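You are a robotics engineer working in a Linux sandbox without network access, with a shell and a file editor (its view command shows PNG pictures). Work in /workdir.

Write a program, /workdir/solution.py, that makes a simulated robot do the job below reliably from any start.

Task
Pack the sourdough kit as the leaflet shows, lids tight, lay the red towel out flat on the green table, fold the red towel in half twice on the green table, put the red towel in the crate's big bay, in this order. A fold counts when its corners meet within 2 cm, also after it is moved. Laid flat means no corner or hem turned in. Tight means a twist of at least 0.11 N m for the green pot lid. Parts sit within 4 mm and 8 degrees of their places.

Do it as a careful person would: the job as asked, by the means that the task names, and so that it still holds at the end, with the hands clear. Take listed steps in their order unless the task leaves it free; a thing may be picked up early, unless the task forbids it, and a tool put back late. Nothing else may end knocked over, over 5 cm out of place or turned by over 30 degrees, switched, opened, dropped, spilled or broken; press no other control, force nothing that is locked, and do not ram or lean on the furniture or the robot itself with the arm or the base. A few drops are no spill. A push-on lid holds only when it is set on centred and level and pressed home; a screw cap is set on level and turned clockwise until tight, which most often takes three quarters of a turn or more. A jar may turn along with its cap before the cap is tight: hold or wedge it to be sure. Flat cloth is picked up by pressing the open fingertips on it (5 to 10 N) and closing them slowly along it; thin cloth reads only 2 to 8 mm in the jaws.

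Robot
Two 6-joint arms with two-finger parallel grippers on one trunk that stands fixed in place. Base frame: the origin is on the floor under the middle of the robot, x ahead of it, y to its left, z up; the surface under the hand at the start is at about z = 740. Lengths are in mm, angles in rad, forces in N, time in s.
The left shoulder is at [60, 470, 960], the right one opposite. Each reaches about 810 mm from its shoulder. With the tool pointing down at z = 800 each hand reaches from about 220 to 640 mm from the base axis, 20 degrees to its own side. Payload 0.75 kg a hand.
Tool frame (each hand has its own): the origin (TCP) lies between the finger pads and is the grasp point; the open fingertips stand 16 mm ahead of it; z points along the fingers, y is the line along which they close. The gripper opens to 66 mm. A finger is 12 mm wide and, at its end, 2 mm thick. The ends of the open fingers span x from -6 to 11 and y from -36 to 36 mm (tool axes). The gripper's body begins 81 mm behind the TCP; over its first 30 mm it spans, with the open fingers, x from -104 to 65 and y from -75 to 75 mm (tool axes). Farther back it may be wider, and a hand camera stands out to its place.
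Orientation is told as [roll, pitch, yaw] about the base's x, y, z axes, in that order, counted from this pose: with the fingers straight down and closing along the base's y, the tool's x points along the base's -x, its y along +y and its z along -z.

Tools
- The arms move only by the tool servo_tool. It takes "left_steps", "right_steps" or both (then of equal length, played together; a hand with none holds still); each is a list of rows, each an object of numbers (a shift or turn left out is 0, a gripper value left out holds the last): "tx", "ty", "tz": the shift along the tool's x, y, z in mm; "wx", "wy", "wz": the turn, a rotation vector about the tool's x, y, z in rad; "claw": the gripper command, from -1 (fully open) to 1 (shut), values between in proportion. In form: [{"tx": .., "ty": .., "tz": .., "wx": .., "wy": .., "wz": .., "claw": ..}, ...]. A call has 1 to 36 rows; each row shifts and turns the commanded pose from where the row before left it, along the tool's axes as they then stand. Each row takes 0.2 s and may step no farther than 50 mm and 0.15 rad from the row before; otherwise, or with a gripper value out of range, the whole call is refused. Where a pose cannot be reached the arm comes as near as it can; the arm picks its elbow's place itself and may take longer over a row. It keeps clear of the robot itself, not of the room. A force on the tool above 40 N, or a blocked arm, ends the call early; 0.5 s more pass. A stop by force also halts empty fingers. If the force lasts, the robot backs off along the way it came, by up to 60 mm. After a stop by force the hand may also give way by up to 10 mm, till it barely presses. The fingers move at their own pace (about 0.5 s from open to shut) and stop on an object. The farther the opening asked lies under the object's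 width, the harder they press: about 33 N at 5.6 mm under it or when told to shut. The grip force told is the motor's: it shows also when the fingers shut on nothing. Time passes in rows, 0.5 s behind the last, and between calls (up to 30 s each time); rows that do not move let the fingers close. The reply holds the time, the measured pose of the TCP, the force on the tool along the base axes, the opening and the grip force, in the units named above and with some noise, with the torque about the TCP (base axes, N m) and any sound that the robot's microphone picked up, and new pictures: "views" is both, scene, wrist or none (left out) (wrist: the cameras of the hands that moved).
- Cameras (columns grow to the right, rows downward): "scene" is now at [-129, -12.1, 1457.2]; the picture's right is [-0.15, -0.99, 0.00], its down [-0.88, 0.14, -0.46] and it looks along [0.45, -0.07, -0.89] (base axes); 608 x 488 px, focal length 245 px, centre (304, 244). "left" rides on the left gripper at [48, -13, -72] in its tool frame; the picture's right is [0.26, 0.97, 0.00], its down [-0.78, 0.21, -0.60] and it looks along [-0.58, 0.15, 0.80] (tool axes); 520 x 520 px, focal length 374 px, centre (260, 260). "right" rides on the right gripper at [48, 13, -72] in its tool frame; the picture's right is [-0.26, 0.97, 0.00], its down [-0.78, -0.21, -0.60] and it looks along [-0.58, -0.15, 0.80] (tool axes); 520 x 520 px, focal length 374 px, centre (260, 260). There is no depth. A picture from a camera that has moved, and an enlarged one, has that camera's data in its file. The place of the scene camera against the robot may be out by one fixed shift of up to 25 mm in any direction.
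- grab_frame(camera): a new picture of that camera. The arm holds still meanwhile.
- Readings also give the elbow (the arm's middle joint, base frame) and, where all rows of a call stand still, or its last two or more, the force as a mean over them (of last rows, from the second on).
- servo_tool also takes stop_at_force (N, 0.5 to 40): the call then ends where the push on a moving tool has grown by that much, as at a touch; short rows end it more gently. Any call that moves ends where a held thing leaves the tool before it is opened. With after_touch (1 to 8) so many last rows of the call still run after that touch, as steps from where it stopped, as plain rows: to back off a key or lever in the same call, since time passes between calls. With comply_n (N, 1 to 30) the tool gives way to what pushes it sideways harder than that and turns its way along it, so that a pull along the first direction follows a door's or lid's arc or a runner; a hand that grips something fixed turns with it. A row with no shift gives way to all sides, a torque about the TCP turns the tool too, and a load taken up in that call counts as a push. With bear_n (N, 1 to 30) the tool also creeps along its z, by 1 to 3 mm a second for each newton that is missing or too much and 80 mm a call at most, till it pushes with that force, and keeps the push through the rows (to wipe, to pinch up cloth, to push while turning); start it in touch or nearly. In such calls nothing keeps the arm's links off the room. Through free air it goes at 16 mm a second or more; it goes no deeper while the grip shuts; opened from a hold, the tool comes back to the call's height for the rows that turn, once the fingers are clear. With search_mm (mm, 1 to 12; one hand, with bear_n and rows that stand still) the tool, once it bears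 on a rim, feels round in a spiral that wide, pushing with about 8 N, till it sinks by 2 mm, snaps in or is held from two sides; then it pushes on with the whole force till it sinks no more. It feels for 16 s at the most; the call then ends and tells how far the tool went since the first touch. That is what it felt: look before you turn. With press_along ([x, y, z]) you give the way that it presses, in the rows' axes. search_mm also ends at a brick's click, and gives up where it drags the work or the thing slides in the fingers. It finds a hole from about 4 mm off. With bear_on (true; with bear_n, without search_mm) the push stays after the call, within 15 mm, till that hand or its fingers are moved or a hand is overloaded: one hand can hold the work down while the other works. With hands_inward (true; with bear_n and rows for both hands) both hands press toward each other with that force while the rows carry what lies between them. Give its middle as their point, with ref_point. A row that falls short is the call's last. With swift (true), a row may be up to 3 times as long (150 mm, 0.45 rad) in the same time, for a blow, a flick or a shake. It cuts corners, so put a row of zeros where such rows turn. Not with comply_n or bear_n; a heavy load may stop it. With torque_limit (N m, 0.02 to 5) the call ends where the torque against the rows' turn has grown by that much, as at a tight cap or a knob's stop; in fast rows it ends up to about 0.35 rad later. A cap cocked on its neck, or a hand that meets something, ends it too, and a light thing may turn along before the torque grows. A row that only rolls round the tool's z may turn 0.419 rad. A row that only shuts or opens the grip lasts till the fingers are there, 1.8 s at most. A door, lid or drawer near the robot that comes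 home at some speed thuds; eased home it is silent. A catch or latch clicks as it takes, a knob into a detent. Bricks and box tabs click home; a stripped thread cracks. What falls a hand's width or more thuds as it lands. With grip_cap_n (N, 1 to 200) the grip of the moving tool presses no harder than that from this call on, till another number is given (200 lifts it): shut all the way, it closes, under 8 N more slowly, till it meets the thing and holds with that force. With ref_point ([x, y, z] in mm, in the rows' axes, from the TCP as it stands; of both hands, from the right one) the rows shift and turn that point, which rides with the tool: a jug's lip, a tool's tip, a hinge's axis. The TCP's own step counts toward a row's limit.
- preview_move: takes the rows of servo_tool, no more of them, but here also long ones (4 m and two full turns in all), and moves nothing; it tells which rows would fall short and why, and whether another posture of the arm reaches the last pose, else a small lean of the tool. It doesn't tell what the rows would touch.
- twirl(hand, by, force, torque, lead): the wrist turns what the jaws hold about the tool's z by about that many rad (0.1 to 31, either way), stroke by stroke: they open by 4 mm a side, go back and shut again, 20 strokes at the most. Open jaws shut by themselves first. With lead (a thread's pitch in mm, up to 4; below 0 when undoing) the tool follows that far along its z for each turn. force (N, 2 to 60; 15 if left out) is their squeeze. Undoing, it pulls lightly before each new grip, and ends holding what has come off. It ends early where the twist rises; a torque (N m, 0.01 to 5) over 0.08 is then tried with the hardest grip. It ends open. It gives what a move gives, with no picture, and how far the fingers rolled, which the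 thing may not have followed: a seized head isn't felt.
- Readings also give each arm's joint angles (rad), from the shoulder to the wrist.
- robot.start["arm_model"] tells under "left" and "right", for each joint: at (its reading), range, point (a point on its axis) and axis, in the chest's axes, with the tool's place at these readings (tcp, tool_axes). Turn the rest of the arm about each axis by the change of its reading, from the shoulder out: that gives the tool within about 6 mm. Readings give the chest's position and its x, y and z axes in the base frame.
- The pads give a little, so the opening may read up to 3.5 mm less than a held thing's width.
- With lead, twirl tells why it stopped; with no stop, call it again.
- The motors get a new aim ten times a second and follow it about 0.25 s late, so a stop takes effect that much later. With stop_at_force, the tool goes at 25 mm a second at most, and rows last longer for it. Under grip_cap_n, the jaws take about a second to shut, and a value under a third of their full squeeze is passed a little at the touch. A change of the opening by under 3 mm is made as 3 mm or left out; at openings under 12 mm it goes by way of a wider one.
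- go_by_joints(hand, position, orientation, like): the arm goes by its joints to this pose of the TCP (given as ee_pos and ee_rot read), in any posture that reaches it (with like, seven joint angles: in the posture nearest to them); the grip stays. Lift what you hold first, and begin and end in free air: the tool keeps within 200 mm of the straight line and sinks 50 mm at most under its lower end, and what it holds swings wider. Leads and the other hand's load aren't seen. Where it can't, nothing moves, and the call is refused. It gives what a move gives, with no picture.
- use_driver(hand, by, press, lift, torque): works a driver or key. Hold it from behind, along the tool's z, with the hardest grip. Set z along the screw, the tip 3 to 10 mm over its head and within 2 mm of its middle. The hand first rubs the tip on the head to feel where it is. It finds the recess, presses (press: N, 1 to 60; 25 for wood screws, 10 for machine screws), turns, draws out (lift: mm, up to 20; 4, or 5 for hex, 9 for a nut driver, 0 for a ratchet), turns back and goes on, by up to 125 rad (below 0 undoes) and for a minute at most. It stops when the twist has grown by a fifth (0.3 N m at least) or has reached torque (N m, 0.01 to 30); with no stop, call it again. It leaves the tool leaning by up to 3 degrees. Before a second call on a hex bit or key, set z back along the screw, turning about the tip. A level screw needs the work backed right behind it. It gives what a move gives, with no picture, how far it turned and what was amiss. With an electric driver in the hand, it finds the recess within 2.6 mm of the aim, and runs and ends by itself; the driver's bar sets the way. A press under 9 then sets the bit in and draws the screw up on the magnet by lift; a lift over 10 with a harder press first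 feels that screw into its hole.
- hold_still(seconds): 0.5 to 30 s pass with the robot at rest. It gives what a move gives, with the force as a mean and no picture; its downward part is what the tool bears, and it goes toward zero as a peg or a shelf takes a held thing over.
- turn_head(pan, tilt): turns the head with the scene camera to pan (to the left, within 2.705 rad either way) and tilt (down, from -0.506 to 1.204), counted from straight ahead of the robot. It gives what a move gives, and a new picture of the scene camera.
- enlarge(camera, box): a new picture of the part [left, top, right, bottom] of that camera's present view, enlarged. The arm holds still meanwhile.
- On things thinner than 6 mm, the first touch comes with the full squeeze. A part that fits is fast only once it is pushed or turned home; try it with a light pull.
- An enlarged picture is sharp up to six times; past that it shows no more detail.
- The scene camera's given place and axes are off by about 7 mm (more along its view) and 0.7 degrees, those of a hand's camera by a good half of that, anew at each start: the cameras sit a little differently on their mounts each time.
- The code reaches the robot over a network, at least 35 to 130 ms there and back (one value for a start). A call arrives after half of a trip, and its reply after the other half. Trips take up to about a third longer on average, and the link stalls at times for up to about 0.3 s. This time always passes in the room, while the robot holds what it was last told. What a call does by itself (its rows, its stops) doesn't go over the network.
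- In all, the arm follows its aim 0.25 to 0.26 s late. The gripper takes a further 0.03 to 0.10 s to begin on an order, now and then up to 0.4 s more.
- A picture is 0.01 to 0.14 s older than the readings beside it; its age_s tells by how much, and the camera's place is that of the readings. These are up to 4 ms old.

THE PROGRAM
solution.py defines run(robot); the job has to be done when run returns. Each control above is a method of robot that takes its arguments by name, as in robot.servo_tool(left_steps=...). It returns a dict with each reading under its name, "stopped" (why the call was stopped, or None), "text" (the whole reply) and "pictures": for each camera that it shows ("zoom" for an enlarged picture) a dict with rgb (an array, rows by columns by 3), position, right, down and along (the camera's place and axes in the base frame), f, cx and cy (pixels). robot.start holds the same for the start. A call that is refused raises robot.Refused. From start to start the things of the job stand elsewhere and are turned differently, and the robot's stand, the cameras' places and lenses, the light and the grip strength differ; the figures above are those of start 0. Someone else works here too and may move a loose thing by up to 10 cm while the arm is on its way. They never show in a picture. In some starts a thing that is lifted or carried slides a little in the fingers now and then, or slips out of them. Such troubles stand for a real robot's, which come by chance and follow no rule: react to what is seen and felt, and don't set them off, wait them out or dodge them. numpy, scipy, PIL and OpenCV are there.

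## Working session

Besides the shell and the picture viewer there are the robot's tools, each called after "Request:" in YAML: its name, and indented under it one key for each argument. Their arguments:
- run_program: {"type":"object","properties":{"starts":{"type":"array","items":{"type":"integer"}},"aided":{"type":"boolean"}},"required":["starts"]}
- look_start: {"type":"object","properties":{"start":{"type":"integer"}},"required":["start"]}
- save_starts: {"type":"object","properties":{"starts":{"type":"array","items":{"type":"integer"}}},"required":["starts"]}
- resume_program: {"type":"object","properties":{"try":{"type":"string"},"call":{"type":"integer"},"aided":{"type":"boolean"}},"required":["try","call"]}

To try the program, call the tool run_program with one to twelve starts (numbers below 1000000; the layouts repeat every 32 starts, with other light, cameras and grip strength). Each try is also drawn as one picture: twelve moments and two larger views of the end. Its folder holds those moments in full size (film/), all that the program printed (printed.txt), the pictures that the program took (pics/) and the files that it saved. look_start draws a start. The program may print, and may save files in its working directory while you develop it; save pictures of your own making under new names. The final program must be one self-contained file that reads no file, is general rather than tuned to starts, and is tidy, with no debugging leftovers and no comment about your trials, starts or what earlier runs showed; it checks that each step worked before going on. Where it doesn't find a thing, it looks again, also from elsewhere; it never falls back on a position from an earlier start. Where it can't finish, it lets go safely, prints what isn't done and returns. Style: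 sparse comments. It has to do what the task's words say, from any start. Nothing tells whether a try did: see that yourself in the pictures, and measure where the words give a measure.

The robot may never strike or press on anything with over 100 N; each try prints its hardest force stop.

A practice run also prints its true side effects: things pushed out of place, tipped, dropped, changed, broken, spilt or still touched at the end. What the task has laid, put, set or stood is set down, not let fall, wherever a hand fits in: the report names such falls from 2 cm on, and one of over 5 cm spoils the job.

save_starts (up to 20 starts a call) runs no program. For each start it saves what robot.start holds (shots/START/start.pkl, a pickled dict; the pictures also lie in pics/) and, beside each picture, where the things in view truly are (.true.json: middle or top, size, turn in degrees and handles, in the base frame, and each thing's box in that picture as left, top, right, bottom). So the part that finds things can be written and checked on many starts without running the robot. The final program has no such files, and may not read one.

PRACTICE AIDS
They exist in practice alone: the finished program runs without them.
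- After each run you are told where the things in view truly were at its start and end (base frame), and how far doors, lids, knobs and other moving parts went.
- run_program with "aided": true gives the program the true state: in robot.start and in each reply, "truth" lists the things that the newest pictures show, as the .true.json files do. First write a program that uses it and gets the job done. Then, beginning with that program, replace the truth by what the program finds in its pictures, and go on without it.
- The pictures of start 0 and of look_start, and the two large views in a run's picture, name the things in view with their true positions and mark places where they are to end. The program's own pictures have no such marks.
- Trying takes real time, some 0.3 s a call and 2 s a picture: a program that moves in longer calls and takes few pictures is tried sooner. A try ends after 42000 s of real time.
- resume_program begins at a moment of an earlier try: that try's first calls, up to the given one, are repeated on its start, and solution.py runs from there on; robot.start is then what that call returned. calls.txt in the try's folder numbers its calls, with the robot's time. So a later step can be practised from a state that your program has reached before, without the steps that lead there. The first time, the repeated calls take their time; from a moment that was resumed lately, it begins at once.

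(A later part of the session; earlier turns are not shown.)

```bash
cd /workdir && cat src/40_rig.py src/55_plan.py
```

```text
# ---------------------------------------------------------------- the robot

OPEN = 66.0
TIP = np.array([3.4, 0, 15.7])
PAD = np.array([2.6, 0, 11.7])
FIXED = spread(0, 0, 0, 0, 0, 0)
STIFFNESS = np.array([345, 345, 345, 200, 200, 200]) * 1000.0
ROW_KEYS = ('tx', 'ty', 'tz', 'wx', 'wy', 'wz')


class Arm:
    """One arm. Poses are true ones: the errors of its readings are learnt from its camera."""

    def __init__(self, rig, side):
        self.rig, self.side = rig, side
        self.shoulder = np.array(rig.reply['arm_model'][side]['point'][1]) + np.round(rig.reply['chest position'])
        self.sign = np.sign(self.shoulder[1])
        self.errors = np.zeros(18)  # joint zeros, twist of the base, twist of the tool
        self.doubt = np.diag(np.r_[(DEG * np.array([1, .3, .4, 2.5, 2, 2.5])) ** 2,
                                   np.diag(spread(15, 15, 2, .15, .15, .1)), np.diag(spread(.8, .7, .5, .25, .3, .1))])
        self.mount = inverse(self.reading) @ camera_pose(rig.reply['pictures'][side])
        self.slack = np.zeros(6)
        self.command = pose(self.compensated(self.angles)[:3, 3], downward(0))
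        self.bias = np.zeros(6)
        self.aim = self.load = self.hold = None

    @property
    def reading(self):
        R = Rotation.from_euler('xyz', self.rig.reply[self.side + '_ee_rot']).as_matrix()
        return pose(self.rig.reply[self.side + '_ee_pos'], R @ downward(0))

    @property
    def angles(self):
        return backward(self.shoulder, self.reading)

    @property
    def width(self):
        return self.rig.reply[self.side + '_grip_width']

    @property
    def tool(self):
        return self.true(self.angles, self.errors)

    def frames(self, errors):
        return nudged(pose(self.shoulder), errors[6:12]), nudged(pose(), errors[12:])

    def true(self, q, errors):
        base, tool = self.frames(errors)
        return base @ forward(0 * Z, q + errors[:6])[0] @ tool

    def joints(self, T):
        base, tool = self.frames(self.errors)
        return backward(0 * Z, inverse(base) @ T @ inverse(tool)) - self.errors[:6]

    def strain(self, T):
        """0 where the arm reaches the pose with ease, 1 at its limits."""
        w = wrist(T) - self.shoulder - self.errors[6:9]
        if norm(w) > REACH:
            return (norm(w) - REACH) / 40 + 1
        q = self.joints(T)
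        return max(0, (norm(w) - REACH) / 40 + 1, (220 - norm(w[:2])) / 70, (0.55 - q[4]) / 0.33, (q[4] - 1.9) / 0.25,
                   (abs(q[5]) - 2.5) / 0.45, (abs(q[3]) - 2.4) / 0.5)

    def radial(self, point):
        return bearing(point[:2] - self.shoulder[:2])

    def compensated(self, q):
        """The command under which the joints come to rest at q, given their sag and friction."""
        load = weight_moments(q)
        friction = np.array([4.0, 3.6 + 1.15 * abs(load[1]), 7.0, 2.2, 1.8, 5.0])
        return forward(self.shoulder, q + (friction * self.slack - 2.9 * load) / 1000)[0]

    def path(self, goal, speed=210.0, start=None, least=1):
        start = self.tool if start is None else start
        qa, qb = self.joints(start), self.joints(goal)
        a, b = start[:3, 3], goal[:3, 3]
        halfway = self.true((qa + qb) / 2, self.errors)
        turn = norm(gap(start, halfway)[3:]) + norm(gap(halfway, goal)[3:])
        count = int(np.ceil(max(norm(b - a) / (0.2 * speed), turn / 0.11, np.abs(qb - qa).max() / 0.2, least)))
        strides = np.ones(count) if count < 2 else np.r_[0.5, np.ones(count - 1), 0.6, 0.2]
        return [pose(a + s * (b - a), self.true(qa + s * (qb - qa), self.errors)[:3, :3])
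                for s in np.cumsum(strides) / strides.sum()]

    def row(self, command):
        step = gap(pose(), inverse(self.command) @ command)
        step /= max(1, norm(step[:3]) / 49.5, norm(step[3:]) / 0.149)
        self.command = self.command @ nudged(pose(), step)
        return dict(zip(ROW_KEYS, map(float, step)))

    def rows(self, path):
        rows, last = [], self.angles
        for T in path:
            q = self.joints(T)
            self.slack = np.clip(self.slack + (q - last) / 0.004, -1, 1)
            rows.append(self.row(nudged(self.compensated(q), self.bias)))
            last = q
        return rows

    def resync(self):
        self.command, self.bias = self.reading, np.zeros(6)

    def go(self, *goals, **options):
        return self.rig.go(*[{self: goal} for goal in goals], **options)

    def miss(self, goal, point=TIP):
        return carry(self.tool, point) - carry(goal, point)

    def nudge(self, by, point=TIP):
        """A small shift of a point of the tool. The wrist, whose joints stick least, makes most of it."""
        centre = wrist(self.command)
        lever = carry(self.command, point) - centre
        turn = 0.7 * np.cross(lever, by * (1, 1, 0)) / (lever @ lever)
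        command = pose(centre + by - np.cross(turn, lever), spin(turn) @ self.command[:3, :3]) @ pose(LINKS[4])
        self.act([self.row(command)])

    def lower(self, goal, point=TIP, stride=3.0, push=6.0, gate=None):
        """Sinks to the goal in short steered steps, or till the command is ahead by push; returns the height left.

        Down to the height gate it sinks slowly unless it is well centred."""
        lag, miss = 0.0, self.miss(goal, point)
        for _ in range(40):
            if miss[2] < 0.7 or lag > push:
                break
            down = min(stride, miss[2] + 0.5)
            if gate is not None and gate + 1 < miss[2] < gate + 7 and norm(miss[:2]) > 1.0:
                down = 1.2
            self.nudge(np.r_[-0.6 * np.clip(miss[:2], -4, 4), -down], point)
            height, miss = miss[2], self.miss(goal, point)
            lag = max(0.85 * lag + down - (height - miss[2]), 0)
            log('     lower', miss, '%.1f' % lag)  #DBG
        return miss[2]

    def press(self, force, start):
        """Commands the joints past the pose start so that they push straight down."""
        q = self.joints(start)
        yielding = -force * forward(0 * Z, q)[1][2] / STIFFNESS
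        return self.rig.follow({self: self.path(self.true(q + yielding, self.errors), 80, self.aim)}, touching=True)

    def roll(self, angle, step=0.14, **options):
        """Turns the last joint alone."""
        count = int(np.ceil(abs(angle) / step))
        self.command = self.command @ pose(R=spin(angle * Z))
        return self.act([{'wz': float(angle / count)}] * count, **options)

    def grip(self, opening, steps=1, **options):
        claws = 1 - 2 * np.linspace(self.width, opening, steps + 1)[1:] / OPEN
        return self.act([{'claw': float(np.clip(claw, -1, 1))} for claw in claws], **options)

    def check_load(self):
        if self.load and self.width < max(self.load.width - 12, 0.8):
            part, self.load = self.load, None
            raise Trouble(f'the {part.name} slipped out of the fingers')

    def act(self, rows, **options):
        reply = self.rig.call('servo_tool', **{self.side + '_steps': rows}, **options)
        if 'bear_n' in options or reply['stopped']:
            self.resync()
        return reply

    def picture(self):
        """What the hand's camera sees, placed in the tool frame."""
        shot = self.rig.call('grab_frame', camera=self.side)['pictures'][self.side]
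        return View(shot['rgb'], self.mount, shot['f'], (shot['cx'], shot['cy']))

    def find_mount(self, views):
        """Places the camera by the outline of the open fingers, against the brightest of all the backgrounds."""
        view = View(np.max([view.rgb for view in views], 0), self.mount, views[0].f, views[0].centre + 0.5)
        fingers = Fingers(self.width)
        slide(view, fingers, [pose()], np.array(list(itertools.product(range(-12, 13), repeat=3))))
        view.T, fingers.T = inverse(fingers.T) @ view.T, pose()
        align(view, {fingers: FIXED}, (), spread(5, 4, 5, .3, .3, .3), (4, 3, 2, 2), self.mount, any_edge=True)
        log('  mount', self.side, '%.2f' % align(view, {fingers: FIXED}, reaches=(2,), any_edge=True)[0][fingers], tw(gap(self.mount, view.T)))  #DBG
        self.mount = view.T

    def camera_model(self):
        """The camera's pose, and how it changes with the errors."""
        q = self.angles
        T = self.true(q, self.errors) @ self.mount
        return T, np.array([gap(T, self.true(q, self.errors + 1e-5 * e) @ self.mount) for e in np.eye(18)]).T * 1e5


class Rig:
    """The robot: both arms and the scene camera."""

    def __init__(self, robot):
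        self.robot, self.reply = robot, robot.start
        self.left, self.right = Arm(self, 'left'), Arm(self, 'right')
        self.arms = self.left, self.right
        self.head, self.sounds = None, ''

    def call(self, name, **arguments):
        reply = getattr(self.robot, name)(**arguments)
        record(name, arguments, reply)  #DBG
        self.sounds += str(reply.get('heard', ''))
        if 'left_ee_pos' in reply:
            self.reply = reply
        return reply

    def follow(self, paths, rest=0, touching=False, **options):
        """Plays the paths together; tells whether they ran to their end."""
        count = max(map(len, paths.values())) + rest
        for arm, path in paths.items():
            arm.aim = path[-1]
        rows = {arm: arm.rows(path + path[-1:] * (count - len(path))) for arm, path in paths.items()}
        for at in range(0, count, 36):
            reply = self.call('servo_tool', **{arm.side + '_steps': rows[arm][at:at + 36] for arm in paths},
                              **options)
            if reply['stopped'] or any('out of reach' in key for key in reply):
                for arm in paths:
                    arm.resync()
                return False
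        if not touching:
            for arm in paths:
                arm.bias = gap(arm.compensated(arm.angles), arm.command)
        return True

    def go(self, *legs, speed=210.0, **options):
        """Moves the arms in step through the legs, each of which gives a pose for every arm that moves."""
        paths = {arm: [arm.tool] for arm in legs[0]}
        for leg in legs:
            count = max(len(arm.path(goal, speed, paths[arm][-1])) for arm, goal in leg.items())
            for arm, goal in leg.items():
                paths[arm] += arm.path(goal, speed, paths[arm][-1], max(count - 2, 1))
        return self.follow({arm: path[1:] for arm, path in paths.items()}, **options)

    def park(self, arms=None):
        paths = {}
        for arm in arms or self.arms:
            goal = pose([290, arm.sign * 620, 1000], downward(0))
            if norm(gap(arm.tool, goal)[:3]) > 40:
                raised = shifted(arm.tool, max(900 - arm.tool[2, 3], 0) * Z)
                paths[arm] = arm.path(raised) + arm.path(goal, start=raised)
        if paths:
            self.follow(paths)

    def face(self, pan, tilt):
        self.call('turn_head', pan=pan, tilt=tilt)
        self.call('hold_still', seconds=0.5)
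        shot = self.call('grab_frame', camera='scene')['pictures']['scene']
        self.head = View(shot['rgb'], camera_pose(shot), shot['f'], (shot['cx'], shot['cy']))

    def overview(self, points, f):
        """An enlarged scene picture of focal length f, tiled so as to cover the points."""
        size = self.head.size
        pixels = np.clip(self.head.project(points), 0, size)
        tile = size * self.head.f / f
        counts = np.minimum(np.ceil(np.ptp(pixels, axis=0) / tile - 0.02), size // tile).astype(int)
        corner = np.clip((pixels.min(0) + pixels.max(0) - counts * tile) / 2, 0, size - counts * tile)
        shots = [[self.call('enlarge', camera='scene', box=np.r_[corner + tile * (i, j), corner + tile * (i + 1, j + 1)]
                            .tolist())['pictures']['zoom'] for i in range(counts[0])] for j in range(counts[1])]
        shot = shots[0][0]
        return View(np.vstack([np.hstack([shot['rgb'] for shot in row]) for row in shots]),
                    self.head.T, shot['f'], (shot['cx'], shot['cy']))
# ---------------------------------------------------------------- keeping clear

PLATE = 200, 833  # front edge and top of the plate that bears the arms
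BODY = np.array([[x, y, -81.0] for x in np.linspace(-104, 65, 13) for y in np.linspace(-75, 75, 11)
                 if abs(x) < 50 or abs(y) < 40]
                + [[65, y, z] for z in np.linspace(-72, -150, 6) for y in np.linspace(-45, 45, 7)])


def hand_points(opening):
    fingers = [[x, side * (opening / 2 + y), TIP[2] - d] for d in range(0, 97, 8) for side in (-1, 1)
               for x in np.linspace(-3 - .353 * d, 10 + .196 * d, 3 + d // 30) for y in (.095 * d, 2 + .445 * d)]
    return np.vstack([fingers, BODY])


class Relief:
    """How high things stand on the table, widened by margins of -1 to 4 cells."""

    def __init__(self, scene, *without):
        heights = TABLE + np.maximum(scene.towel * ('towel' not in without), scene.leaflet)
        heights[GRID[..., 0] < PLATE[0]] = PLATE[1]
        for thing in scene.known:
            if thing not in without:
                for corners in thing.corners():
                    corners = carry(thing.T, corners)
                    heights = np.maximum(heights, footprint(corners) * np.float32(corners[:, 2].max()))
        self.heights = heights
        self.maps = np.array([cv2.erode(heights, disk(1))] + [cv2.dilate(heights, disk(margin)) for margin in range(5)])

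    def depths(self, points):
        """How deep the points reach into the relief, for each margin."""
        i, j = cells(points).T
        return (self.maps[:, i, j] - points[:, 2]).max(1)

    def cost(self, arm, T, points, rise=80):
        """How awkward and how tight the pose is; about 40 at the limit of what can be done."""
        strain = max(arm.strain(T), arm.strain(shifted(T, rise * Z)))
        if strain > 1:
            return np.inf
        depths, q = self.depths(carry(T, points)), arm.joints(T)
        return (np.inf if depths[0] > 0 else
                np.clip(depths[1:], 0, 8) @ (6, 2, 1, .5, .3) + 40 * strain ** 3 + 2 * abs(q[3]) + 1.5 * q[5] ** 2)

    def best_pose(self, arm, place, hold, opening, turns=24):
        """The cost and the tool pose of the best way to have a thing, held so, at that place."""
        points, best = hand_points(opening), (np.inf, None)
        for turn in range(turns):
            T = place @ pose(R=spin(2 * np.pi * turn / turns * Z)) @ inverse(hold)
            if abs(T[2, 1]) < 0.15:
                best = min(best, (self.cost(arm, T, points), T), key=first)
        return best

    def travel(self, arm, goal, rest=2):
        """Up, across over everything and down to the goal."""
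        points = hand_points(arm.width)
        if arm.load:
            points = np.vstack([points] + [carry(arm.hold, corners) for corners in arm.load.corners()])
        for _ in range(3):
            start = arm.tool
            top = max(T[2, 3] + self.depths(carry(T, points))[-1] for T in [start] + arm.path(goal, 60)) + 15
            if not arm.load and norm(arm.miss(goal)[:2]) > 40:
                top = max(top, TABLE + 95)
            arm.go(*[shifted(T, (top - T[2, 3]) * Z) for T in (start, goal) if T[2, 3] < top], goal, rest=rest)
            arm.check_load()
            if norm(arm.miss(goal)) < 12:
                return
        raise Trouble(f'the {arm.side} arm is held up')
```

```bash
cd /workdir && cat src/50_scene.py
```

```text
# ---------------------------------------------------------------- what is on the table

POTS = (('green', 52, 62), ('yellow', 47, 56), ('purple', 42, 50), ('blue', 37, 44))
CELL = 4.0
GRID = np.stack(np.meshgrid(np.arange(140, 1080, CELL), np.arange(-920, 800, CELL), TABLE, indexing='ij'), -1)[:, :, 0]
STILL = spread(.4, .4, 0, 0, 0, .1)
LOOSE = spread(12, 12, 0, 0, 0, 8)


def disk(radius):
    return cv2.getStructuringElement(cv2.MORPH_ELLIPSE, (2 * radius + 1,) * 2)


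def morph(mask, operation, radius):
    return cv2.morphologyEx(np.uint8(mask), operation, disk(radius)) > 0


def cells(points):
    return np.clip(np.rint((points[..., :2] - GRID[0, 0, :2]) / CELL), 0, np.array(GRID.shape[:2]) - 1).astype(np.int32)


def footprint(points):
    hull = cv2.convexHull(cells(points)[:, ::-1].copy())
    return cv2.fillConvexPoly(np.zeros(GRID.shape[:2], np.float32), hull, 1.0)


class Scene:
    """The things on the table, as last seen."""

    def __init__(self, rig):
        self.rig = rig
        self.table, self.crate = Table(), Crate()
        self.pots, self.lids = [], []
        for (tint, width, height), (x, y, _) in zip(POTS, Crate.HOLES):
            r = width / 2
            self.pots.append(Thing(tint + ' pot', tint, [drum(r + .1, .4, height - 14), drum(r - 2.6, 20, height - 1.3)],
                                   [((0, 0, height), r - 4.6)], pose([x, y, Crate.FLOOR])))
            self.lids.append(Thing(tint + ' lid', tint, [drum(r + .85, 0, 14.5)],
                                   seat=pose([x, y, Crate.FLOOR + height - 11])))
        self.brush = Thing('brush', 'wood', [drum(18.3, .4, 22), drum(19, 22, 31.5), drum(12.5, 42, 53.5)],
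                           seat=pose([*Crate.HOLES[4][:2], Crate.FLOOR]))
        self.scraper = Thing('scraper', 'white', [block((-40, -2, 0), (40, 2, 60))],
                             seat=pose(Crate.SLOT + Crate.FLOOR * Z))
        self.rest = Thing('scraper rest', 'wood', [block((-40, -20, 0), (40, 20, 6)), block((-36, -7, 6), (36, 7, 18))])
        self.rest.width = 14
        self.parts = [self.scraper, self.brush] + self.pots + self.lids
        self.packed = []
        self.towel = self.leaflet = None

    @property
    def known(self):
        return [thing for thing in [self.crate, self.rest] + self.parts if thing.T is not None]

    def on_table(self, points, margin=0.0):
        return (np.abs(carry(inverse(self.table.T), points)[..., :2]) < self.table.solids[0][1][:2] - margin).all(-1)

    def overview(self):
        low, high, _ = self.table.solids[0]
        corners = [[x, y, z] for x, z in ((low[0] - 15, 0), (high[0], 45)) for y in (low[1] - 20, high[1] + 20)]
        return self.rig.overview(carry(self.table.T, corners), 1080)

    def find_table(self):
        """Finds the table and the crate, and from their edges the scene camera's true pose."""
        self.rig.face(0.0, 0.85)
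        head = self.rig.head
        patches = blobs(morph(sample(head.tint('table'), head.project(GRID)) > 0.5, cv2.MORPH_OPEN, 3), 10000)
        if not patches:
            raise Trouble('the green table is not in view')
        low, high = np.percentile(GRID[patches[0]], (0.5, 99.5), axis=0)
        self.table.T = standing([high[0] - 345, (low[1] + high[1]) / 2])
        view = self.overview()
        doubt, free = spread(1, 1, 20, 1.5, 1.5, 1.5), spread(80, 80, 0, 0, 0, 0)
        align(view, {self.table: free}, (), doubt, (40, 30, 20, 10, 6, 3), head.T)
        self.find_crate(view)
        align(view, {self.table: free, self.crate: LOOSE}, [self.crate], doubt, (4, 2, 2), head.T)
        head.T = view.T
        return view

    def best_place(self, view, thing, guesses, reach=24):
        """Tries the guessed poses and leaves the thing at the best; returns how well it fits there."""
        options = []
        others = self.known
        for thing.T in guesses:
            score, shift = match(view, [(thing.tint, trace(view, thing, others))], reach)
            middle = thing.middle
            options.append((score, shifted(thing.T, view.onto(view.project(middle) + shift, middle[2]) - middle)))
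        fits = []
        for score, thing.T in sorted(options, key=lambda option: -option[0])[:3]:
            found = align(view, {thing: LOOSE}, others)[0][thing]
            fits.append(((score + found) / 2, thing.T))
        score, thing.T = max(fits, key=first, default=(0, None))
        return score

    def find_crate(self, view):
        warm = (np.abs(view.chroma - np.float32([.28, -.42])) < (.21, .32)).all(2).astype(np.float32)
        plan = (sample(warm, view.project(GRID + 18 * Z)) > 0.5) & self.on_table(GRID)
        guesses = []
        for patch in blobs(morph(ndimage.binary_fill_holes(plan), cv2.MORPH_OPEN, 4), 2000)[:1]:
            centre, (a, b), angle = cv2.minAreaRect(np.float32(GRID[patch][:, :2]))
            guesses = [standing(centre, (angle + 90 * (a > b) + half + more) * DEG)
                       for half in (0, 180) for more in (-4, -2, 0, 2, 4)]
        if self.crate.T is not None:
            guesses.append(self.crate.T)
        if self.best_place(view, self.crate, guesses) < 0.35:
            raise Trouble('the crate is not in view')
        self.follow_crate()

    def follow_crate(self):
        for part in self.packed:
            part.T = self.crate.T @ part.seat

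    def find_part(self, view, part):
        marked = morph(view.tint(part.tint) > 0.5, cv2.MORPH_OPEN, 1)
        stats, centres = cv2.connectedComponentsWithStats(np.uint8(marked))[2:]
        z = TABLE + 6 * (part is self.scraper)
        spots = view.onto(centres[(stats[:, 4] > 120) & (stats[:, 4] < 15000)], z + part.height / 2)
        yaws = np.arange(0, 180, 15) * DEG if part is self.scraper else (0,)
        part.T = None
        score = self.best_place(view, part, [standing(spot, yaw, z) for spot in spots[self.on_table(spots)] for yaw in yaws])
        log('  find', part.name, round(score, 2))  #DBG
        if score < 0.35:
            part.T = None

    def find_clutter(self, view):
        """Estimates the heights of the towel and of the leaflet, which leans away from its foot."""
        inside = self.on_table(GRID, 12)
        self.towel = np.zeros(GRID.shape[:2], np.float32)
        red = (sample(view.tint('red'), view.project(GRID + 12 * Z)) > 0.5) & inside
        for patch in blobs(morph(red, cv2.MORPH_CLOSE, 4), 300):
            self.towel[patch] = np.minimum(15 + 1.5 * CELL * ndimage.distance_transform_edt(patch), 60)[patch]
        self.leaflet = np.zeros_like(self.towel)
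        white = (sample(view.tint('white'), view.project(GRID)) > 0.5) & inside
        for patch in blobs(morph(morph(white, cv2.MORPH_CLOSE, 1), cv2.MORPH_OPEN, 2), 1200):
            behind = np.cumsum(footprint(GRID[patch]), axis=0) * CELL
            self.leaflet = np.maximum(self.leaflet, np.minimum(2.8 * behind, 280), dtype=np.float32)

    def survey(self):
        """Looks at the whole table with the arms out of the way."""
        self.rig.park()
        if self.table.T is None:
            view = self.find_table()
        else:
            view = self.overview()
            self.find_crate(view)
        wanted = [part for part in self.pots + [self.scraper, self.brush] + self.lids
                  if part not in self.packed and all(arm.load is not part for arm in self.rig.arms)]
        for part in wanted:
            part.T = None
        for part in wanted:
            self.find_part(view, part)
            if part is self.scraper and part.T is not None:
                self.rest.T = shifted(part.T, -6 * Z)
        align(view, {thing: LOOSE for thing in self.known if thing in wanted + [self.rest]}, self.known)
        self.find_clutter(view)
        show('survey', view, self.known + [self.table], self.known)  #DBG
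        return view

    def sight(self, arm, target=None, view=None):
        """Looks through the hand's camera: places what it holds and the target, and learns the arm's errors.

        Returns the share of each thing's outline that was seen."""
        view = view or arm.picture()
        view.T = arm.mount
        Fingers(arm.width).mask(view)
        held = self.check_hold(arm, view) if arm.load and arm.load.is_round else 0
        expected, slopes = arm.camera_model()
        doubt = slopes @ arm.doubt @ slopes.T + spread(.3, .3, .3, .08, .08, .08)
        others = self.known
        marks = [thing for thing in others if all(a.load is not thing for a in self.rig.arms)]
        view.T, reaches = expected, (6, 4, 2.5, 2)
        if np.trace(doubt[3:, 3:]) > (0.8 * DEG) ** 2 or np.trace(doubt[:3, :3]) > 4 ** 2:
            aim(view, marks, others, 88, range(-9, 10, 3))
            aim(view, marks, others, 16, range(-2, 3))
            reaches = (20, 14, 10, 8) + reaches
        elif target is not None:
            self.best_place(view, target, [target.T], 30)
        loose = {thing: LOOSE if thing is target else spread(1.5, 1.5, 1, 1, 1, .1) if thing in self.packed else STILL
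                 for thing in marks}
        found, left = align(view, {**loose, self.table: spread(.4, .4, .3, 0, 0, .03)}, others, doubt, reaches, expected)
        change = gap(expected, view.T)
        if max(found.values()) > 0.6 and change @ np.linalg.solve(doubt, change) < 40:
            gain = arm.doubt @ slopes.T @ np.linalg.inv(doubt)
            arm.errors += gain @ change
            arm.doubt -= gain @ (doubt - left) @ gain.T
            arm.doubt[6:9, 6:9] += 0.02 * np.eye(3)
        log('  sight', arm.side, tw(change), 'chi %.1f' % (change @ np.linalg.solve(doubt, change)), 'held %.2f' % held, {t.name: round(float(f), 1) for t, f in found.items() if f > 0 or t is target})  #DBG
        if arm.load:
            arm.load.T, found[arm.load] = arm.tool @ arm.hold, held
        if target is not None:
            seen = arm.tool @ arm.mount @ inverse(view.T) @ target.T
            target.T = shifted(target.T, (seen[:3, 3] - target.foot) * (1, 1, 0))
        show(arm.side, view, others + [self.table], others)  #DBG
        self.follow_crate()
        return found

    def check_hold(self, arm, view):
        """Finds how a round part sits in the fingers, where it may have slid or pivoted."""
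        part = arm.load
        pivoted = [pose(PAD, spin(angle * DEG * Y)) @ pose(-PAD) @ arm.hold for angle in range(-18, 19, 3)]
        slide(view, part, pivoted, np.array([[x, 0, z] for x in range(-8, 9) for z in range(-8, 11)]))
        found = align(view, {part: spread(2, 1, 2, 2, 3, 1)}, reaches=(7, 5, 3, 2, 2), any_edge=True)[0][part]
        log('  hold', part.name, '%.2f' % found, tw(gap(arm.hold, part.T)))  #DBG
        show('hold', view, [part])  #DBG
        if found > 0.6:
            arm.hold = part.T
        part.T = arm.tool @ arm.hold
        return found

    def follow_moved_crate(self):
        """Finds the crate again near its last place, while an arm may hide some of it."""
        guesses = [self.crate.T @ pose(R=spin(angle * DEG * Z)) for angle in range(-30, 31, 3)]
        if self.best_place(self.overview(), self.crate, guesses, 120) < 0.3:
            raise Trouble('the crate is not in view')
        self.follow_crate()

    def check_blade(self, arm):
        """Finds from the scene camera how the scraper sits in the fingers."""
        part = arm.load
        part.T = arm.tool @ arm.hold
        view = self.rig.overview(part.middle + [[-20, -20, -20], [20, 20, 20]], 1400)
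        axes = np.kron(np.eye(2), part.T[:3, :3])
        found = align(view, {part: axes @ spread(6, .3, 6, .1, 8, .1) @ axes.T}, reaches=(20, 14, 9, 6, 4, 2.5))[0][part]
        log('  blade', '%.2f' % found, tw(gap(arm.hold, inverse(arm.tool) @ part.T)))  #DBG
        show('blade', view, [part])  #DBG
        if found > 0.35:
            arm.hold = inverse(arm.tool) @ part.T
        part.T = arm.tool @ arm.hold
        truth(part)  #DBG

    def calibrate(self):
        """Shows each hand's camera the things on its side from several poses."""
        parts = np.mean([part.foot for part in self.parts if part.T is not None], 0)
        marks = {self.rig.left: parts, self.rig.right: carry(self.crate.T, -80 * Y)}
        stations = []
        for turn, lean, back, z in ((0, 0, 150, 1010), (-60, 0, 120, 930), (0, 28, 190, 920), (60, 0, 120, 930)):
            goals = {}
            for arm, mark in marks.items():
                yaw = arm.radial(mark) + turn * DEG
                spot = (mark - back * heading(yaw) - arm.shoulder)[:2]
                spot = arm.shoulder[:2] + unit(spot) * np.clip(norm(spot), 240 + 3 * lean, 430)
                goals[arm] = pose([*spot, z], downward(bearing(mark[:2] - spot + 40 * heading(yaw)[:2]), lean * DEG))
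            self.rig.go(goals, rest=2)
            stations.append((self.rig.reply, {arm: arm.picture() for arm in marks}))
        for arm in marks:
            arm.find_mount([views[arm] for _, views in stations])
        for self.rig.reply, views in stations:
            for arm, view in views.items():
                self.sight(arm, view=view)
```

```bash
cd /workdir && cat src/60_kit.py
```

```text
# ---------------------------------------------------------------- packing the kit

HALF_TURN = pose(R=spin(np.pi * Z))
CRATE_CORNERS = np.array([[-126, -195, 0], [126, -195, 0], [126, 195, 0], [-126, 195, 0.0]])
LEANS = np.array([0, 10, 20, 27, 34, 40, 46]) * DEG
HOLE_DEPTH = Crate.DECK - Crate.FLOOR


def holding(part, lean):
    """The pose of a round part in the tool frame when it is held at that lean."""
    height = 7 + 2 * np.sin(abs(lean)) if part.height < 20 else max(part.height - 20, 27.5)
    R = downward(0, lean)
    return inverse(pose(height * Z - R @ PAD, R))


def holding_blade(lean):
    """The same for the scraper, held by one end; below 0 the hand's camera is on top."""
    R = downward(np.pi * (lean < 0), lean * DEG)
    return inverse(pose([-28, 0, 46] - R @ PAD, R))


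def dragged(C, point, by):
    """Where a crate at C comes to when it is dragged a short way by a point of it."""
    centre = carry(C, -30 * Y)
    lever = np.cross(Z, carry(C, point) - centre) / 160
    shift = np.linalg.solve(np.eye(3) + np.outer(lever, lever), by)
    return pose(centre + shift, spin(lever @ shift / 160 * Z)) @ pose(-centre) @ C


class Packer:
    def __init__(self, rig, scene):
        self.rig, self.scene = rig, scene

    def seat(self, part):
        return self.scene.crate.T @ part.seat

    def relief(self, part):
        """What is in the way of the hand that moves this part."""
        return Relief(self.scene, part, *[pot for pot, lid in zip(self.scene.pots, self.scene.lids) if lid is part])

    def transfer(self, relief, arm, part, source, target):
        """The cost and the hold of the arm's best way to take the part from one place to the other."""
        best, leans = (np.inf, None), LEANS
        if target[2, 3] > TABLE + 1:
            leans = LEANS[:1] if part is self.scene.lids[0] else LEANS[:4]
        for lean in leans:
            hold, cost = holding(part, lean), 40 * lean
            for place, opening in ((target, part.width + 10), (source, part.width + 22)):
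                if cost < best[0]:
                    cost += relief.best_pose(arm, place, hold, min(opening, OPEN))[0]
            best = min(best, (cost, hold), key=first)
        return best

    def free_spots(self, relief, room, count=40):
        """Free places on the table, those first that both arms reach best."""
        free = (relief.heights < TABLE + 1) & self.scene.on_table(GRID, 10)
        space = ndimage.distance_transform_edt(free)[::4, ::4] * CELL
        spots, space = GRID[::4, ::4][space > room], space[space > room]
        beyond = [np.maximum(norm((spots - arm.shoulder)[:, :2], axis=1) - 570, 0) for arm in self.rig.arms]
        spots = spots[np.argsort(beyond[0] + 1.3 * beyond[1] - 2 * np.minimum(space, room + 25))]
        for _ in range(count):
            if len(spots):
                yield standing(spots[0])
                spots = spots[norm(spots - spots[0], axis=1) > 30]

    def next_hop(self, part):
        """The arm, the hold and the place (None for its seat) of the part's next move."""
        relief, right = self.relief(part), self.rig.right
        cost, hold = self.transfer(relief, right, part, part.T, self.seat(part))
        options = [(cost, right, hold, None)]
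        for spot in self.free_spots(relief, part.radius + 14):
            if len(options) > 10 or cost < 45:
                break
            onward = self.transfer(relief, right, part, spot, self.seat(part))[0]
            if onward == np.inf:
                onward = norm((spot[:3, 3] - right.shoulder)[:2]) - 400
                if onward > norm((part.foot - right.shoulder)[:2]) - 440:
                    continue
            for arm in self.rig.arms:
                effort, hold = self.transfer(relief, arm, part, part.T, spot)
                if hold is not None and norm(spot[:3, 3] - part.foot) > 30:
                    options.append((35 + effort + onward, arm, hold, spot))
        cost, arm, hold, spot = min(options, key=first)
        if hold is None:
            raise Trouble(f'no hand can take the {part.name}')
        log('hop', part.name, part.foot, arm.side, 'lean %.0f' % (180 - tilt(hold) / DEG), 'to', spot if spot is None else spot[:3, 3], 'cost %.0f' % cost)  #DBG
        return arm, hold, spot

    def take(self, arm, part, hold):
        is_blade = part is self.scene.scraper
        opening = min(part.width + 22, OPEN)
        self.rig.park([other for other in self.rig.arms if other is not arm])
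        for _ in range(3):
            before = part.T
            T = Relief(self.scene, part).best_pose(arm, part.T, hold, opening, 2 if is_blade else 24)[1]
            if T is None:
                raise Trouble(f'the {part.name} cannot be reached')
            rise = part.top + 14 - carry(T, TIP)[2]
            arm.grip(opening)
            Relief(self.scene).travel(arm, shifted(T, rise * Z))
            if self.scene.sight(arm, part)[part] < 0.2:
                raise Trouble(f'the {part.name} is no longer where it was')
            T = part.T @ inverse(before) @ T if is_blade else shifted(T, part.foot - before[:3, 3])
            if norm(part.foot - before[:3, 3]) < 7:
                break
        else:
            raise Trouble(f'the {part.name} keeps moving')
        truth(part)  #DBG
        arm.go(shifted(T, (rise - 6) * Z), shifted(T, 14 * Z), speed=70)
        if arm.lower(T, stride=5, push=8) > 5:
            raise Trouble(f'the fingers do not pass the {part.name}')
        if arm.miss(T)[2] < -2.5:
            arm.go(T, speed=20, rest=1)
        log('taking', part.name, arm.miss(T))  #DBG
        self.clasp(arm, part)
        arm.go(shifted(T, 18 * Z), speed=50)
        arm.check_load()

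    def clasp(self, arm, part):
        hold = inverse(arm.tool) @ part.T
        arm.grip(part.width + 9)
        arm.grip(0, 3)
        log('took', part.name, arm.width)  #DBG
        if not max(part.width - 6, 1) < arm.width < part.width + 3:
            raise Trouble(f'the fingers missed the {part.name}')
        if part is self.scene.scraper:
            across = hold[:3, 1]
            hold = pose(R=spin(np.cross(across, np.sign(across[1]) * Y))) @ hold
        hold[1, 3] = 0
        arm.load, arm.hold = part, hold

    def release(self, arm, away=40 * Z):
        if arm.load:
            arm.load.T = arm.tool @ arm.hold
        arm.load = None
        arm.grip(min(arm.width + 11, OPEN), 2)
        arm.go(shifted(arm.tool, away), speed=120)

    def put_down(self, arm, spot):
        part = arm.load
        relief = Relief(self.scene, part)
        T = relief.best_pose(arm, spot, arm.hold, part.width + 8)[1]
        if T is None:
            raise Trouble(f'no room to set the {part.name} down')
        relief.travel(arm, shifted(T, 16 * Z))
        self.scene.sight(arm)
        T = upright(T @ arm.hold, spot[:3, 3]) @ inverse(arm.hold)
        arm.go(shifted(T, 7 * Z), speed=50)
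        arm.lower(shifted(T, -2 * Z), arm.hold[:3, 3], stride=4, push=5)
        log('put', part.name, arm.miss(T))  #DBG
        self.release(arm)
        truth(part)  #DBG
        part.T = standing(part.foot)

    def over_seat(self, arm, height):
        """Brings the held part over its seat and looks at both; returns the tool pose that seats it."""
        part, crate = arm.load, self.scene.crate
        for _ in range(4):
            relief, before = self.relief(part), crate.T
            T = relief.best_pose(arm, self.seat(part), arm.hold, part.width + 8, 2 if part is self.scene.scraper else 24)[1]
            if T is None:
                raise Trouble(f'the seat of the {part.name} cannot be reached')
            if norm(arm.miss(T)[:2]) < 15:
                arm.go(shifted(arm.tool, (height - arm.miss(T)[2]) * Z), shifted(T, height * Z), speed=70, rest=2)
                arm.check_load()
            else:
                Relief(self.scene, part).travel(arm, shifted(T, height * Z))
            if self.scene.sight(arm, crate)[crate] < 0.5:
                self.scene.follow_moved_crate()
            elif norm(self.seat(part)[:3, 3] - carry(before, part.seat[:3, 3])) < 8:
                truth(part)  #DBG
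                return crate.T @ inverse(before) @ T
        raise Trouble('the crate keeps moving')

    def insert(self, arm):
        """Lowers the held pot, brush or lid into its seat."""
        part = arm.load
        depth = 11 if part in self.scene.lids else HOLE_DEPTH
        for attempt in range(6):
            T = self.over_seat(arm, depth + 22)
            T = upright(T @ arm.hold, self.seat(part)[:3, 3]) @ inverse(arm.hold)
            goal = shifted(T, 1.1 * (attempt > 1) * heading(2.5 * attempt) - 2 * Z)
            arm.go(shifted(goal, (depth + 15) * Z), speed=50)
            left = arm.lower(goal, arm.hold[:3, 3], push=5.5, gate=depth + 2) - 2
            log('inserted', part.name, attempt, '%.1f' % left)  #DBG
            seated(self, part)  #DBG
            arm.check_load()
            if left < depth - 4:
                return
        raise Trouble(f'the {part.name} does not go into its seat')

    def push(self, arm, forces):
        """Presses down ever harder till a lid snaps on; tells whether it did."""
        start = arm.aim = arm.tool
        for force in forces:
            if 'snap' in self.rig.sounds or not arm.press(force, start):
                break
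            log('  press', force, arm.miss(start), self.rig.reply['right_ft_force'])  #DBG
            if arm.miss(start)[2] < -5:
                break
        arm.press(0, arm.tool)
        return 'snap' in self.rig.sounds

    def press_lid(self, arm):
        """Presses the lid home, first as it is held, then with the shut fingertips."""
        part = arm.load
        snapped = self.push(arm, (8, 14, 20))
        seated(self, part)  #DBG
        self.release(arm, 32 * Z)
        if not snapped:
            arm.grip(0)
            T = shifted(arm.tool, carry(self.seat(part), part.height * Z) - carry(arm.tool, TIP))
            arm.go(shifted(T, 12 * Z), speed=50)
            arm.lower(T, push=4)
            snapped = self.push(arm, (14, 20, 25, 30, 34))
            seated(self, part)  #DBG
            arm.go(shifted(T, 40 * Z), speed=120)
        if not snapped:
            raise Trouble(f'the {part.name} does not snap on')

    def screw_lid(self, arm):
        """Turns the lid on, bearing down so that the pot stays put."""
        part = arm.load
        for stroke in range(3):
            start = arm.aim = arm.tool
            arm.press(12 + 3 * stroke, start)
            tight = False
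            while arm.angles[5] < 2.3 and not tight:
                r = arm.roll(0.42)
                t = DBG['truth']  #DBG
                log('  turn %.2f' % arm.angles[5], arm.miss(start, 0 * Z), r['right_ft_force'], r['right_ft_torque'][2], '%.0f' % (1000 * (backward(arm.shoulder, arm.command) - arm.angles)[5]), [(t[n]['yaw'], t[n]['foot_top_z'][0], t[n]['tilt']) for n in ('green pot lid', 'starter pot') if n in t])  #DBG
                tight = abs(r['right_ft_torque'][2]) > 0.5
            arm.aim = arm.tool
            arm.press(0, arm.tool)
            if tight or stroke == 2:
                break
            arm.grip(OPEN)
            T = upright(arm.tool @ arm.hold, self.seat(part)[:3, 3] + 2 * Z) @ inverse(arm.hold)
            arm.go(shifted(arm.tool, 20 * Z), speed=80)
            arm.roll(-2.6 - arm.angles[5], 0.35)
            T = downward(bearing(-arm.tool[:3, 0]))
            T = pose(self.seat(part)[:3, 3] + 9 * Z - T @ (1, 0, PAD[2]), T)
            arm.go(shifted(T, 14 * Z), speed=60)
            arm.lower(T, stride=4)
            log('  regrasp', arm.miss(T))  #DBG
            arm.grip(0, 3)
        seated(self, part)  #DBG
        self.release(arm)

    def blade_hold(self, arm, place):
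        relief = Relief(self.scene, self.scene.scraper)
        return min(((relief.best_pose(arm, place, hold, 26, 2)[0], hold) for hold in map(holding_blade, (43, -38))), key=first)

    def pass_scraper(self):
        """The left hand takes the scraper by one end and passes it to the right."""
        scene, left, right = self.scene, self.rig.left, self.rig.right
        part = scene.scraper
        relief = Relief(scene, part)
        holds = self.blade_hold(left, part.T)[1], self.blade_hold(right, self.seat(part))[1]
        self.take(left, part, holds[0])
        place = standing((390, 0), np.pi / 2, TABLE)
        place[2, 3] += max(relief.depths(carry(place, next(part.corners())))[-1] + 25, 80)
        relief.travel(left, min((place @ turn @ inverse(left.hold) for turn in (pose(), HALF_TURN)), key=lambda T: T[1, 2]))
        scene.check_blade(left)
        T = max((part.T @ turn @ inverse(holds[1]) for turn in (pose(), HALF_TURN)), key=lambda T: T[1, 2])
        right.grip(34)
        relief.travel(right, T @ pose(-70 * Z))
        left.check_load()
        right.go(T @ pose(-25 * Z), speed=70)
        right.go(T, speed=40, rest=1)
        log('handover', right.miss(T))  #DBG
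        part.T = left.tool @ left.hold
        self.clasp(right, part)
        self.release(left, -70 * left.tool[:3, 2])
        scene.check_blade(right)
        self.rig.park([left])

    def slot_in(self, arm):
        """Sets the scraper into the slot at a slant, the corner under the fingers first."""
        part = arm.load
        for aside in (0, 0, 1, -1, 0, 1.8, -1.8, .5, -.5, 0):
            self.over_seat(arm, HOLE_DEPTH + 30)
            self.scene.check_blade(arm)
            seat = self.seat(part)
            T = (seat if seat[:3, 0] @ part.T[:3, 0] > 0 else seat @ HALF_TURN) @ inverse(arm.hold)
            ahead = unit(T[:3, 2] * (1, 1, 0))
            across = np.cross(ahead, Z)
            corner = seat[:3, 3] - 40 * ahead
            point = carry(inverse(T), corner)
            slanted = pose(corner, spin(9 * DEG * across) @ T[:3, :3]) @ pose(-point)
            goal = shifted(slanted, 3 * ahead + aside * across + (HOLE_DEPTH - 5) * Z)
            arm.go(shifted(goal, 20 * Z), speed=50)
            left = arm.lower(goal, point, gate=5)
            log('corner', aside, '%.1f' % left)  #DBG
            if left < 2 and arm.lower(shifted(slanted, 1.5 * Z), point) < 3:
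                arm.go(shifted(T, 2 * Z), speed=20, touching=True)
                return
            seated(self, part)  #DBG
        raise Trouble('the scraper does not go into its slot')

    def reach_gap(self, C):
        """How far the holes of a crate at C lie outside the right arm's easy reach."""
        holes = norm((carry(C, [(x, y, 0) for x, y, _ in Crate.HOLES]) - self.rig.right.shoulder)[:, :2], axis=1)
        return max(holes[0] - 555, holes.max() - 580, 290 - holes.min(), 0)

    def shortfall(self, C):
        """The same, and how nearly the slot points at the shoulder, which would leave the wrist straight."""
        askew = abs(C[:3, 1] @ heading(self.rig.right.radial(carry(C, Crate.SLOT))))
        return self.reach_gap(C) + 120 * max(0.55 - askew, 0) * (self.scene.scraper not in self.scene.packed)

    def crate_is_handy(self):
        scraper = self.scene.scraper
        return self.reach_gap(self.scene.crate.T) < 12 and (
            scraper in self.scene.packed or self.blade_hold(self.rig.right, self.seat(scraper))[0] < 32)

    def plan_drag(self, shortfall, overhang):
        """The tool poses of the drag by a wall that best makes up the crate's shortfall."""
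        scene, arm = self.scene, self.rig.right
        relief, whole = Relief(scene, scene.crate, *scene.packed), Relief(scene, scene.crate)
        rim = np.vstack([line(a, b, Z, 10)[:, 0] for a, b in zip(CRATE_CORNERS, np.roll(CRATE_CORNERS, 1, 0))])
        walls = [(x, 192.5, 0) for x in (-85, -40, 0, 40, 85)] + [(x, y, 90) for x in (-123.5, 123.5) for y in (-30, 20, 90, 155)]
        room = max(relief.depths(carry(scene.crate.T, rim) + Z)[1], 0)
        options = []
        for (x, y, yaw), half in itertools.product(walls, (0, 180)):
            grasp = pose((x, y, 26), downward((yaw + half) * DEG)) @ pose(-PAD)
            effort = whole.cost(arm, scene.crate.T @ grasp, hand_points(34))
            for way in map(heading, np.arange(0, 360, 20) * DEG) if effort < np.inf else ():
                C, path = scene.crate.T, [scene.crate.T @ grasp]
                for distance in range(15, 230, 15):
                    C = dragged(C, (x, y, 0), 15 * way)
                    path = path + [C @ grasp]
                    if (not scene.on_table(carry(C, CRATE_CORNERS), (-12, -overhang)).all() or arm.strain(path[-1]) > 0.8
                            or relief.depths(carry(C, rim) + Z)[1] > room):
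                        break
                    pushed = way @ unit(carry(C, -30 * Y) - path[-1][:3, 3])
                    options.append((effort / 2 + distance * (1.3 + 0.3 * pushed) + 6 * shortfall(dragged(C, (x, y, 0), -12 * way)), path))
        if not options:
            raise Trouble('the crate cannot be drawn nearer')
        return min(options, key=first)[1]

    def drag_crate(self, shortfall, overhang=12):
        scene, arm, crate = self.scene, self.rig.right, self.scene.crate
        path, before = self.plan_drag(shortfall, overhang), crate.T
        log('drag', path[0][:3, 3], tw(gap(path[0], path[-1])), shortfall(crate.T), shortfall(path[-1] @ inverse(path[0]) @ crate.T), 'crate to', (path[-1] @ inverse(path[0]) @ crate.T)[:3, 3])  #DBG
        arm.grip(34)
        Relief(scene).travel(arm, shifted(path[0], 40 * Z))
        if scene.sight(arm, crate)[crate] < 0.3 or norm(crate.foot - before[:3, 3]) > 10:
            raise Trouble('the crate is no longer where it was')
        path = [crate.T @ inverse(before) @ T for T in path]
        arm.go(shifted(path[0], 12 * Z), speed=70)
        if arm.lower(path[0], stride=5, push=8) > 6:
            raise Trouble('the fingers do not pass the wall of the crate')
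        arm.grip(0, 3)
        self.rig.follow({arm: path + [shifted(path[-1], (path[-1] - path[-2])[:3, 3] / 3)]}, touching=True)
        log('drawn', arm.miss(path[-1]), arm.width, self.rig.reply['right_ft_force'])  #DBG
        arm.go(arm.tool, touching=True)
        arm.grip(20)
        self.release(arm)

    def advance(self, part):
        """Takes the part to its seat, by way of the table where one hand cannot do it."""
        arm = self.rig.right
        if part is self.scene.scraper:
            self.pass_scraper()
            self.slot_in(arm)
        else:
            for _ in range(4):
                arm, hold, spot = self.next_hop(part)
                self.take(arm, part, hold)
                if spot is None:
                    break
                self.put_down(arm, spot)
            else:
                raise Trouble(f'the {part.name} cannot be brought to its seat')
            self.rig.sounds = ''
            self.insert(arm)
        if part is self.scene.lids[0]:
            self.screw_lid(arm)
        elif part in self.scene.lids:
            self.press_lid(arm)
        else:
            self.release(arm)
        log('DONE', part.name)  #DBG
        seated(self, part)  #DBG
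        self.scene.packed.append(part)
        self.scene.follow_crate()

    def let_go(self):
        """Sets down whatever the hands hold, and lifts them clear."""
        for arm in self.rig.arms:
            if arm.load:
                relief = Relief(self.scene, arm.load)
                spots = [(relief.best_pose(arm, spot, arm.hold, arm.load.width + 8)[0], spot)
                         for spot in self.free_spots(relief, arm.load.radius + 14)]
                with contextlib.suppress(Trouble, ValueError):
                    self.put_down(arm, min(spots, key=first)[1])
            if arm.load or arm.tool[2, 3] < 860:
                self.release(arm)

    def pack(self):
        scene, drags = self.scene, 0
        for _ in range(len(scene.parts) + 20):
            try:
                waiting = [part for part in scene.parts if part not in scene.packed]
                if not waiting:
                    return
                if drags < 5 and not self.crate_is_handy():
                    drags += 1
                    self.drag_crate(self.shortfall)
                elif waiting[0].T is None:
                    raise Trouble(f'the {waiting[0].name} is not in view')
                else:
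                    self.advance(waiting[0])
            except Trouble as trouble:
                log('TROUBLE', trouble)  #DBG
                truth(waiting[0], True)  #DBG
                self.let_go()
            scene.survey()
            truth(scene.crate)  #DBG
```

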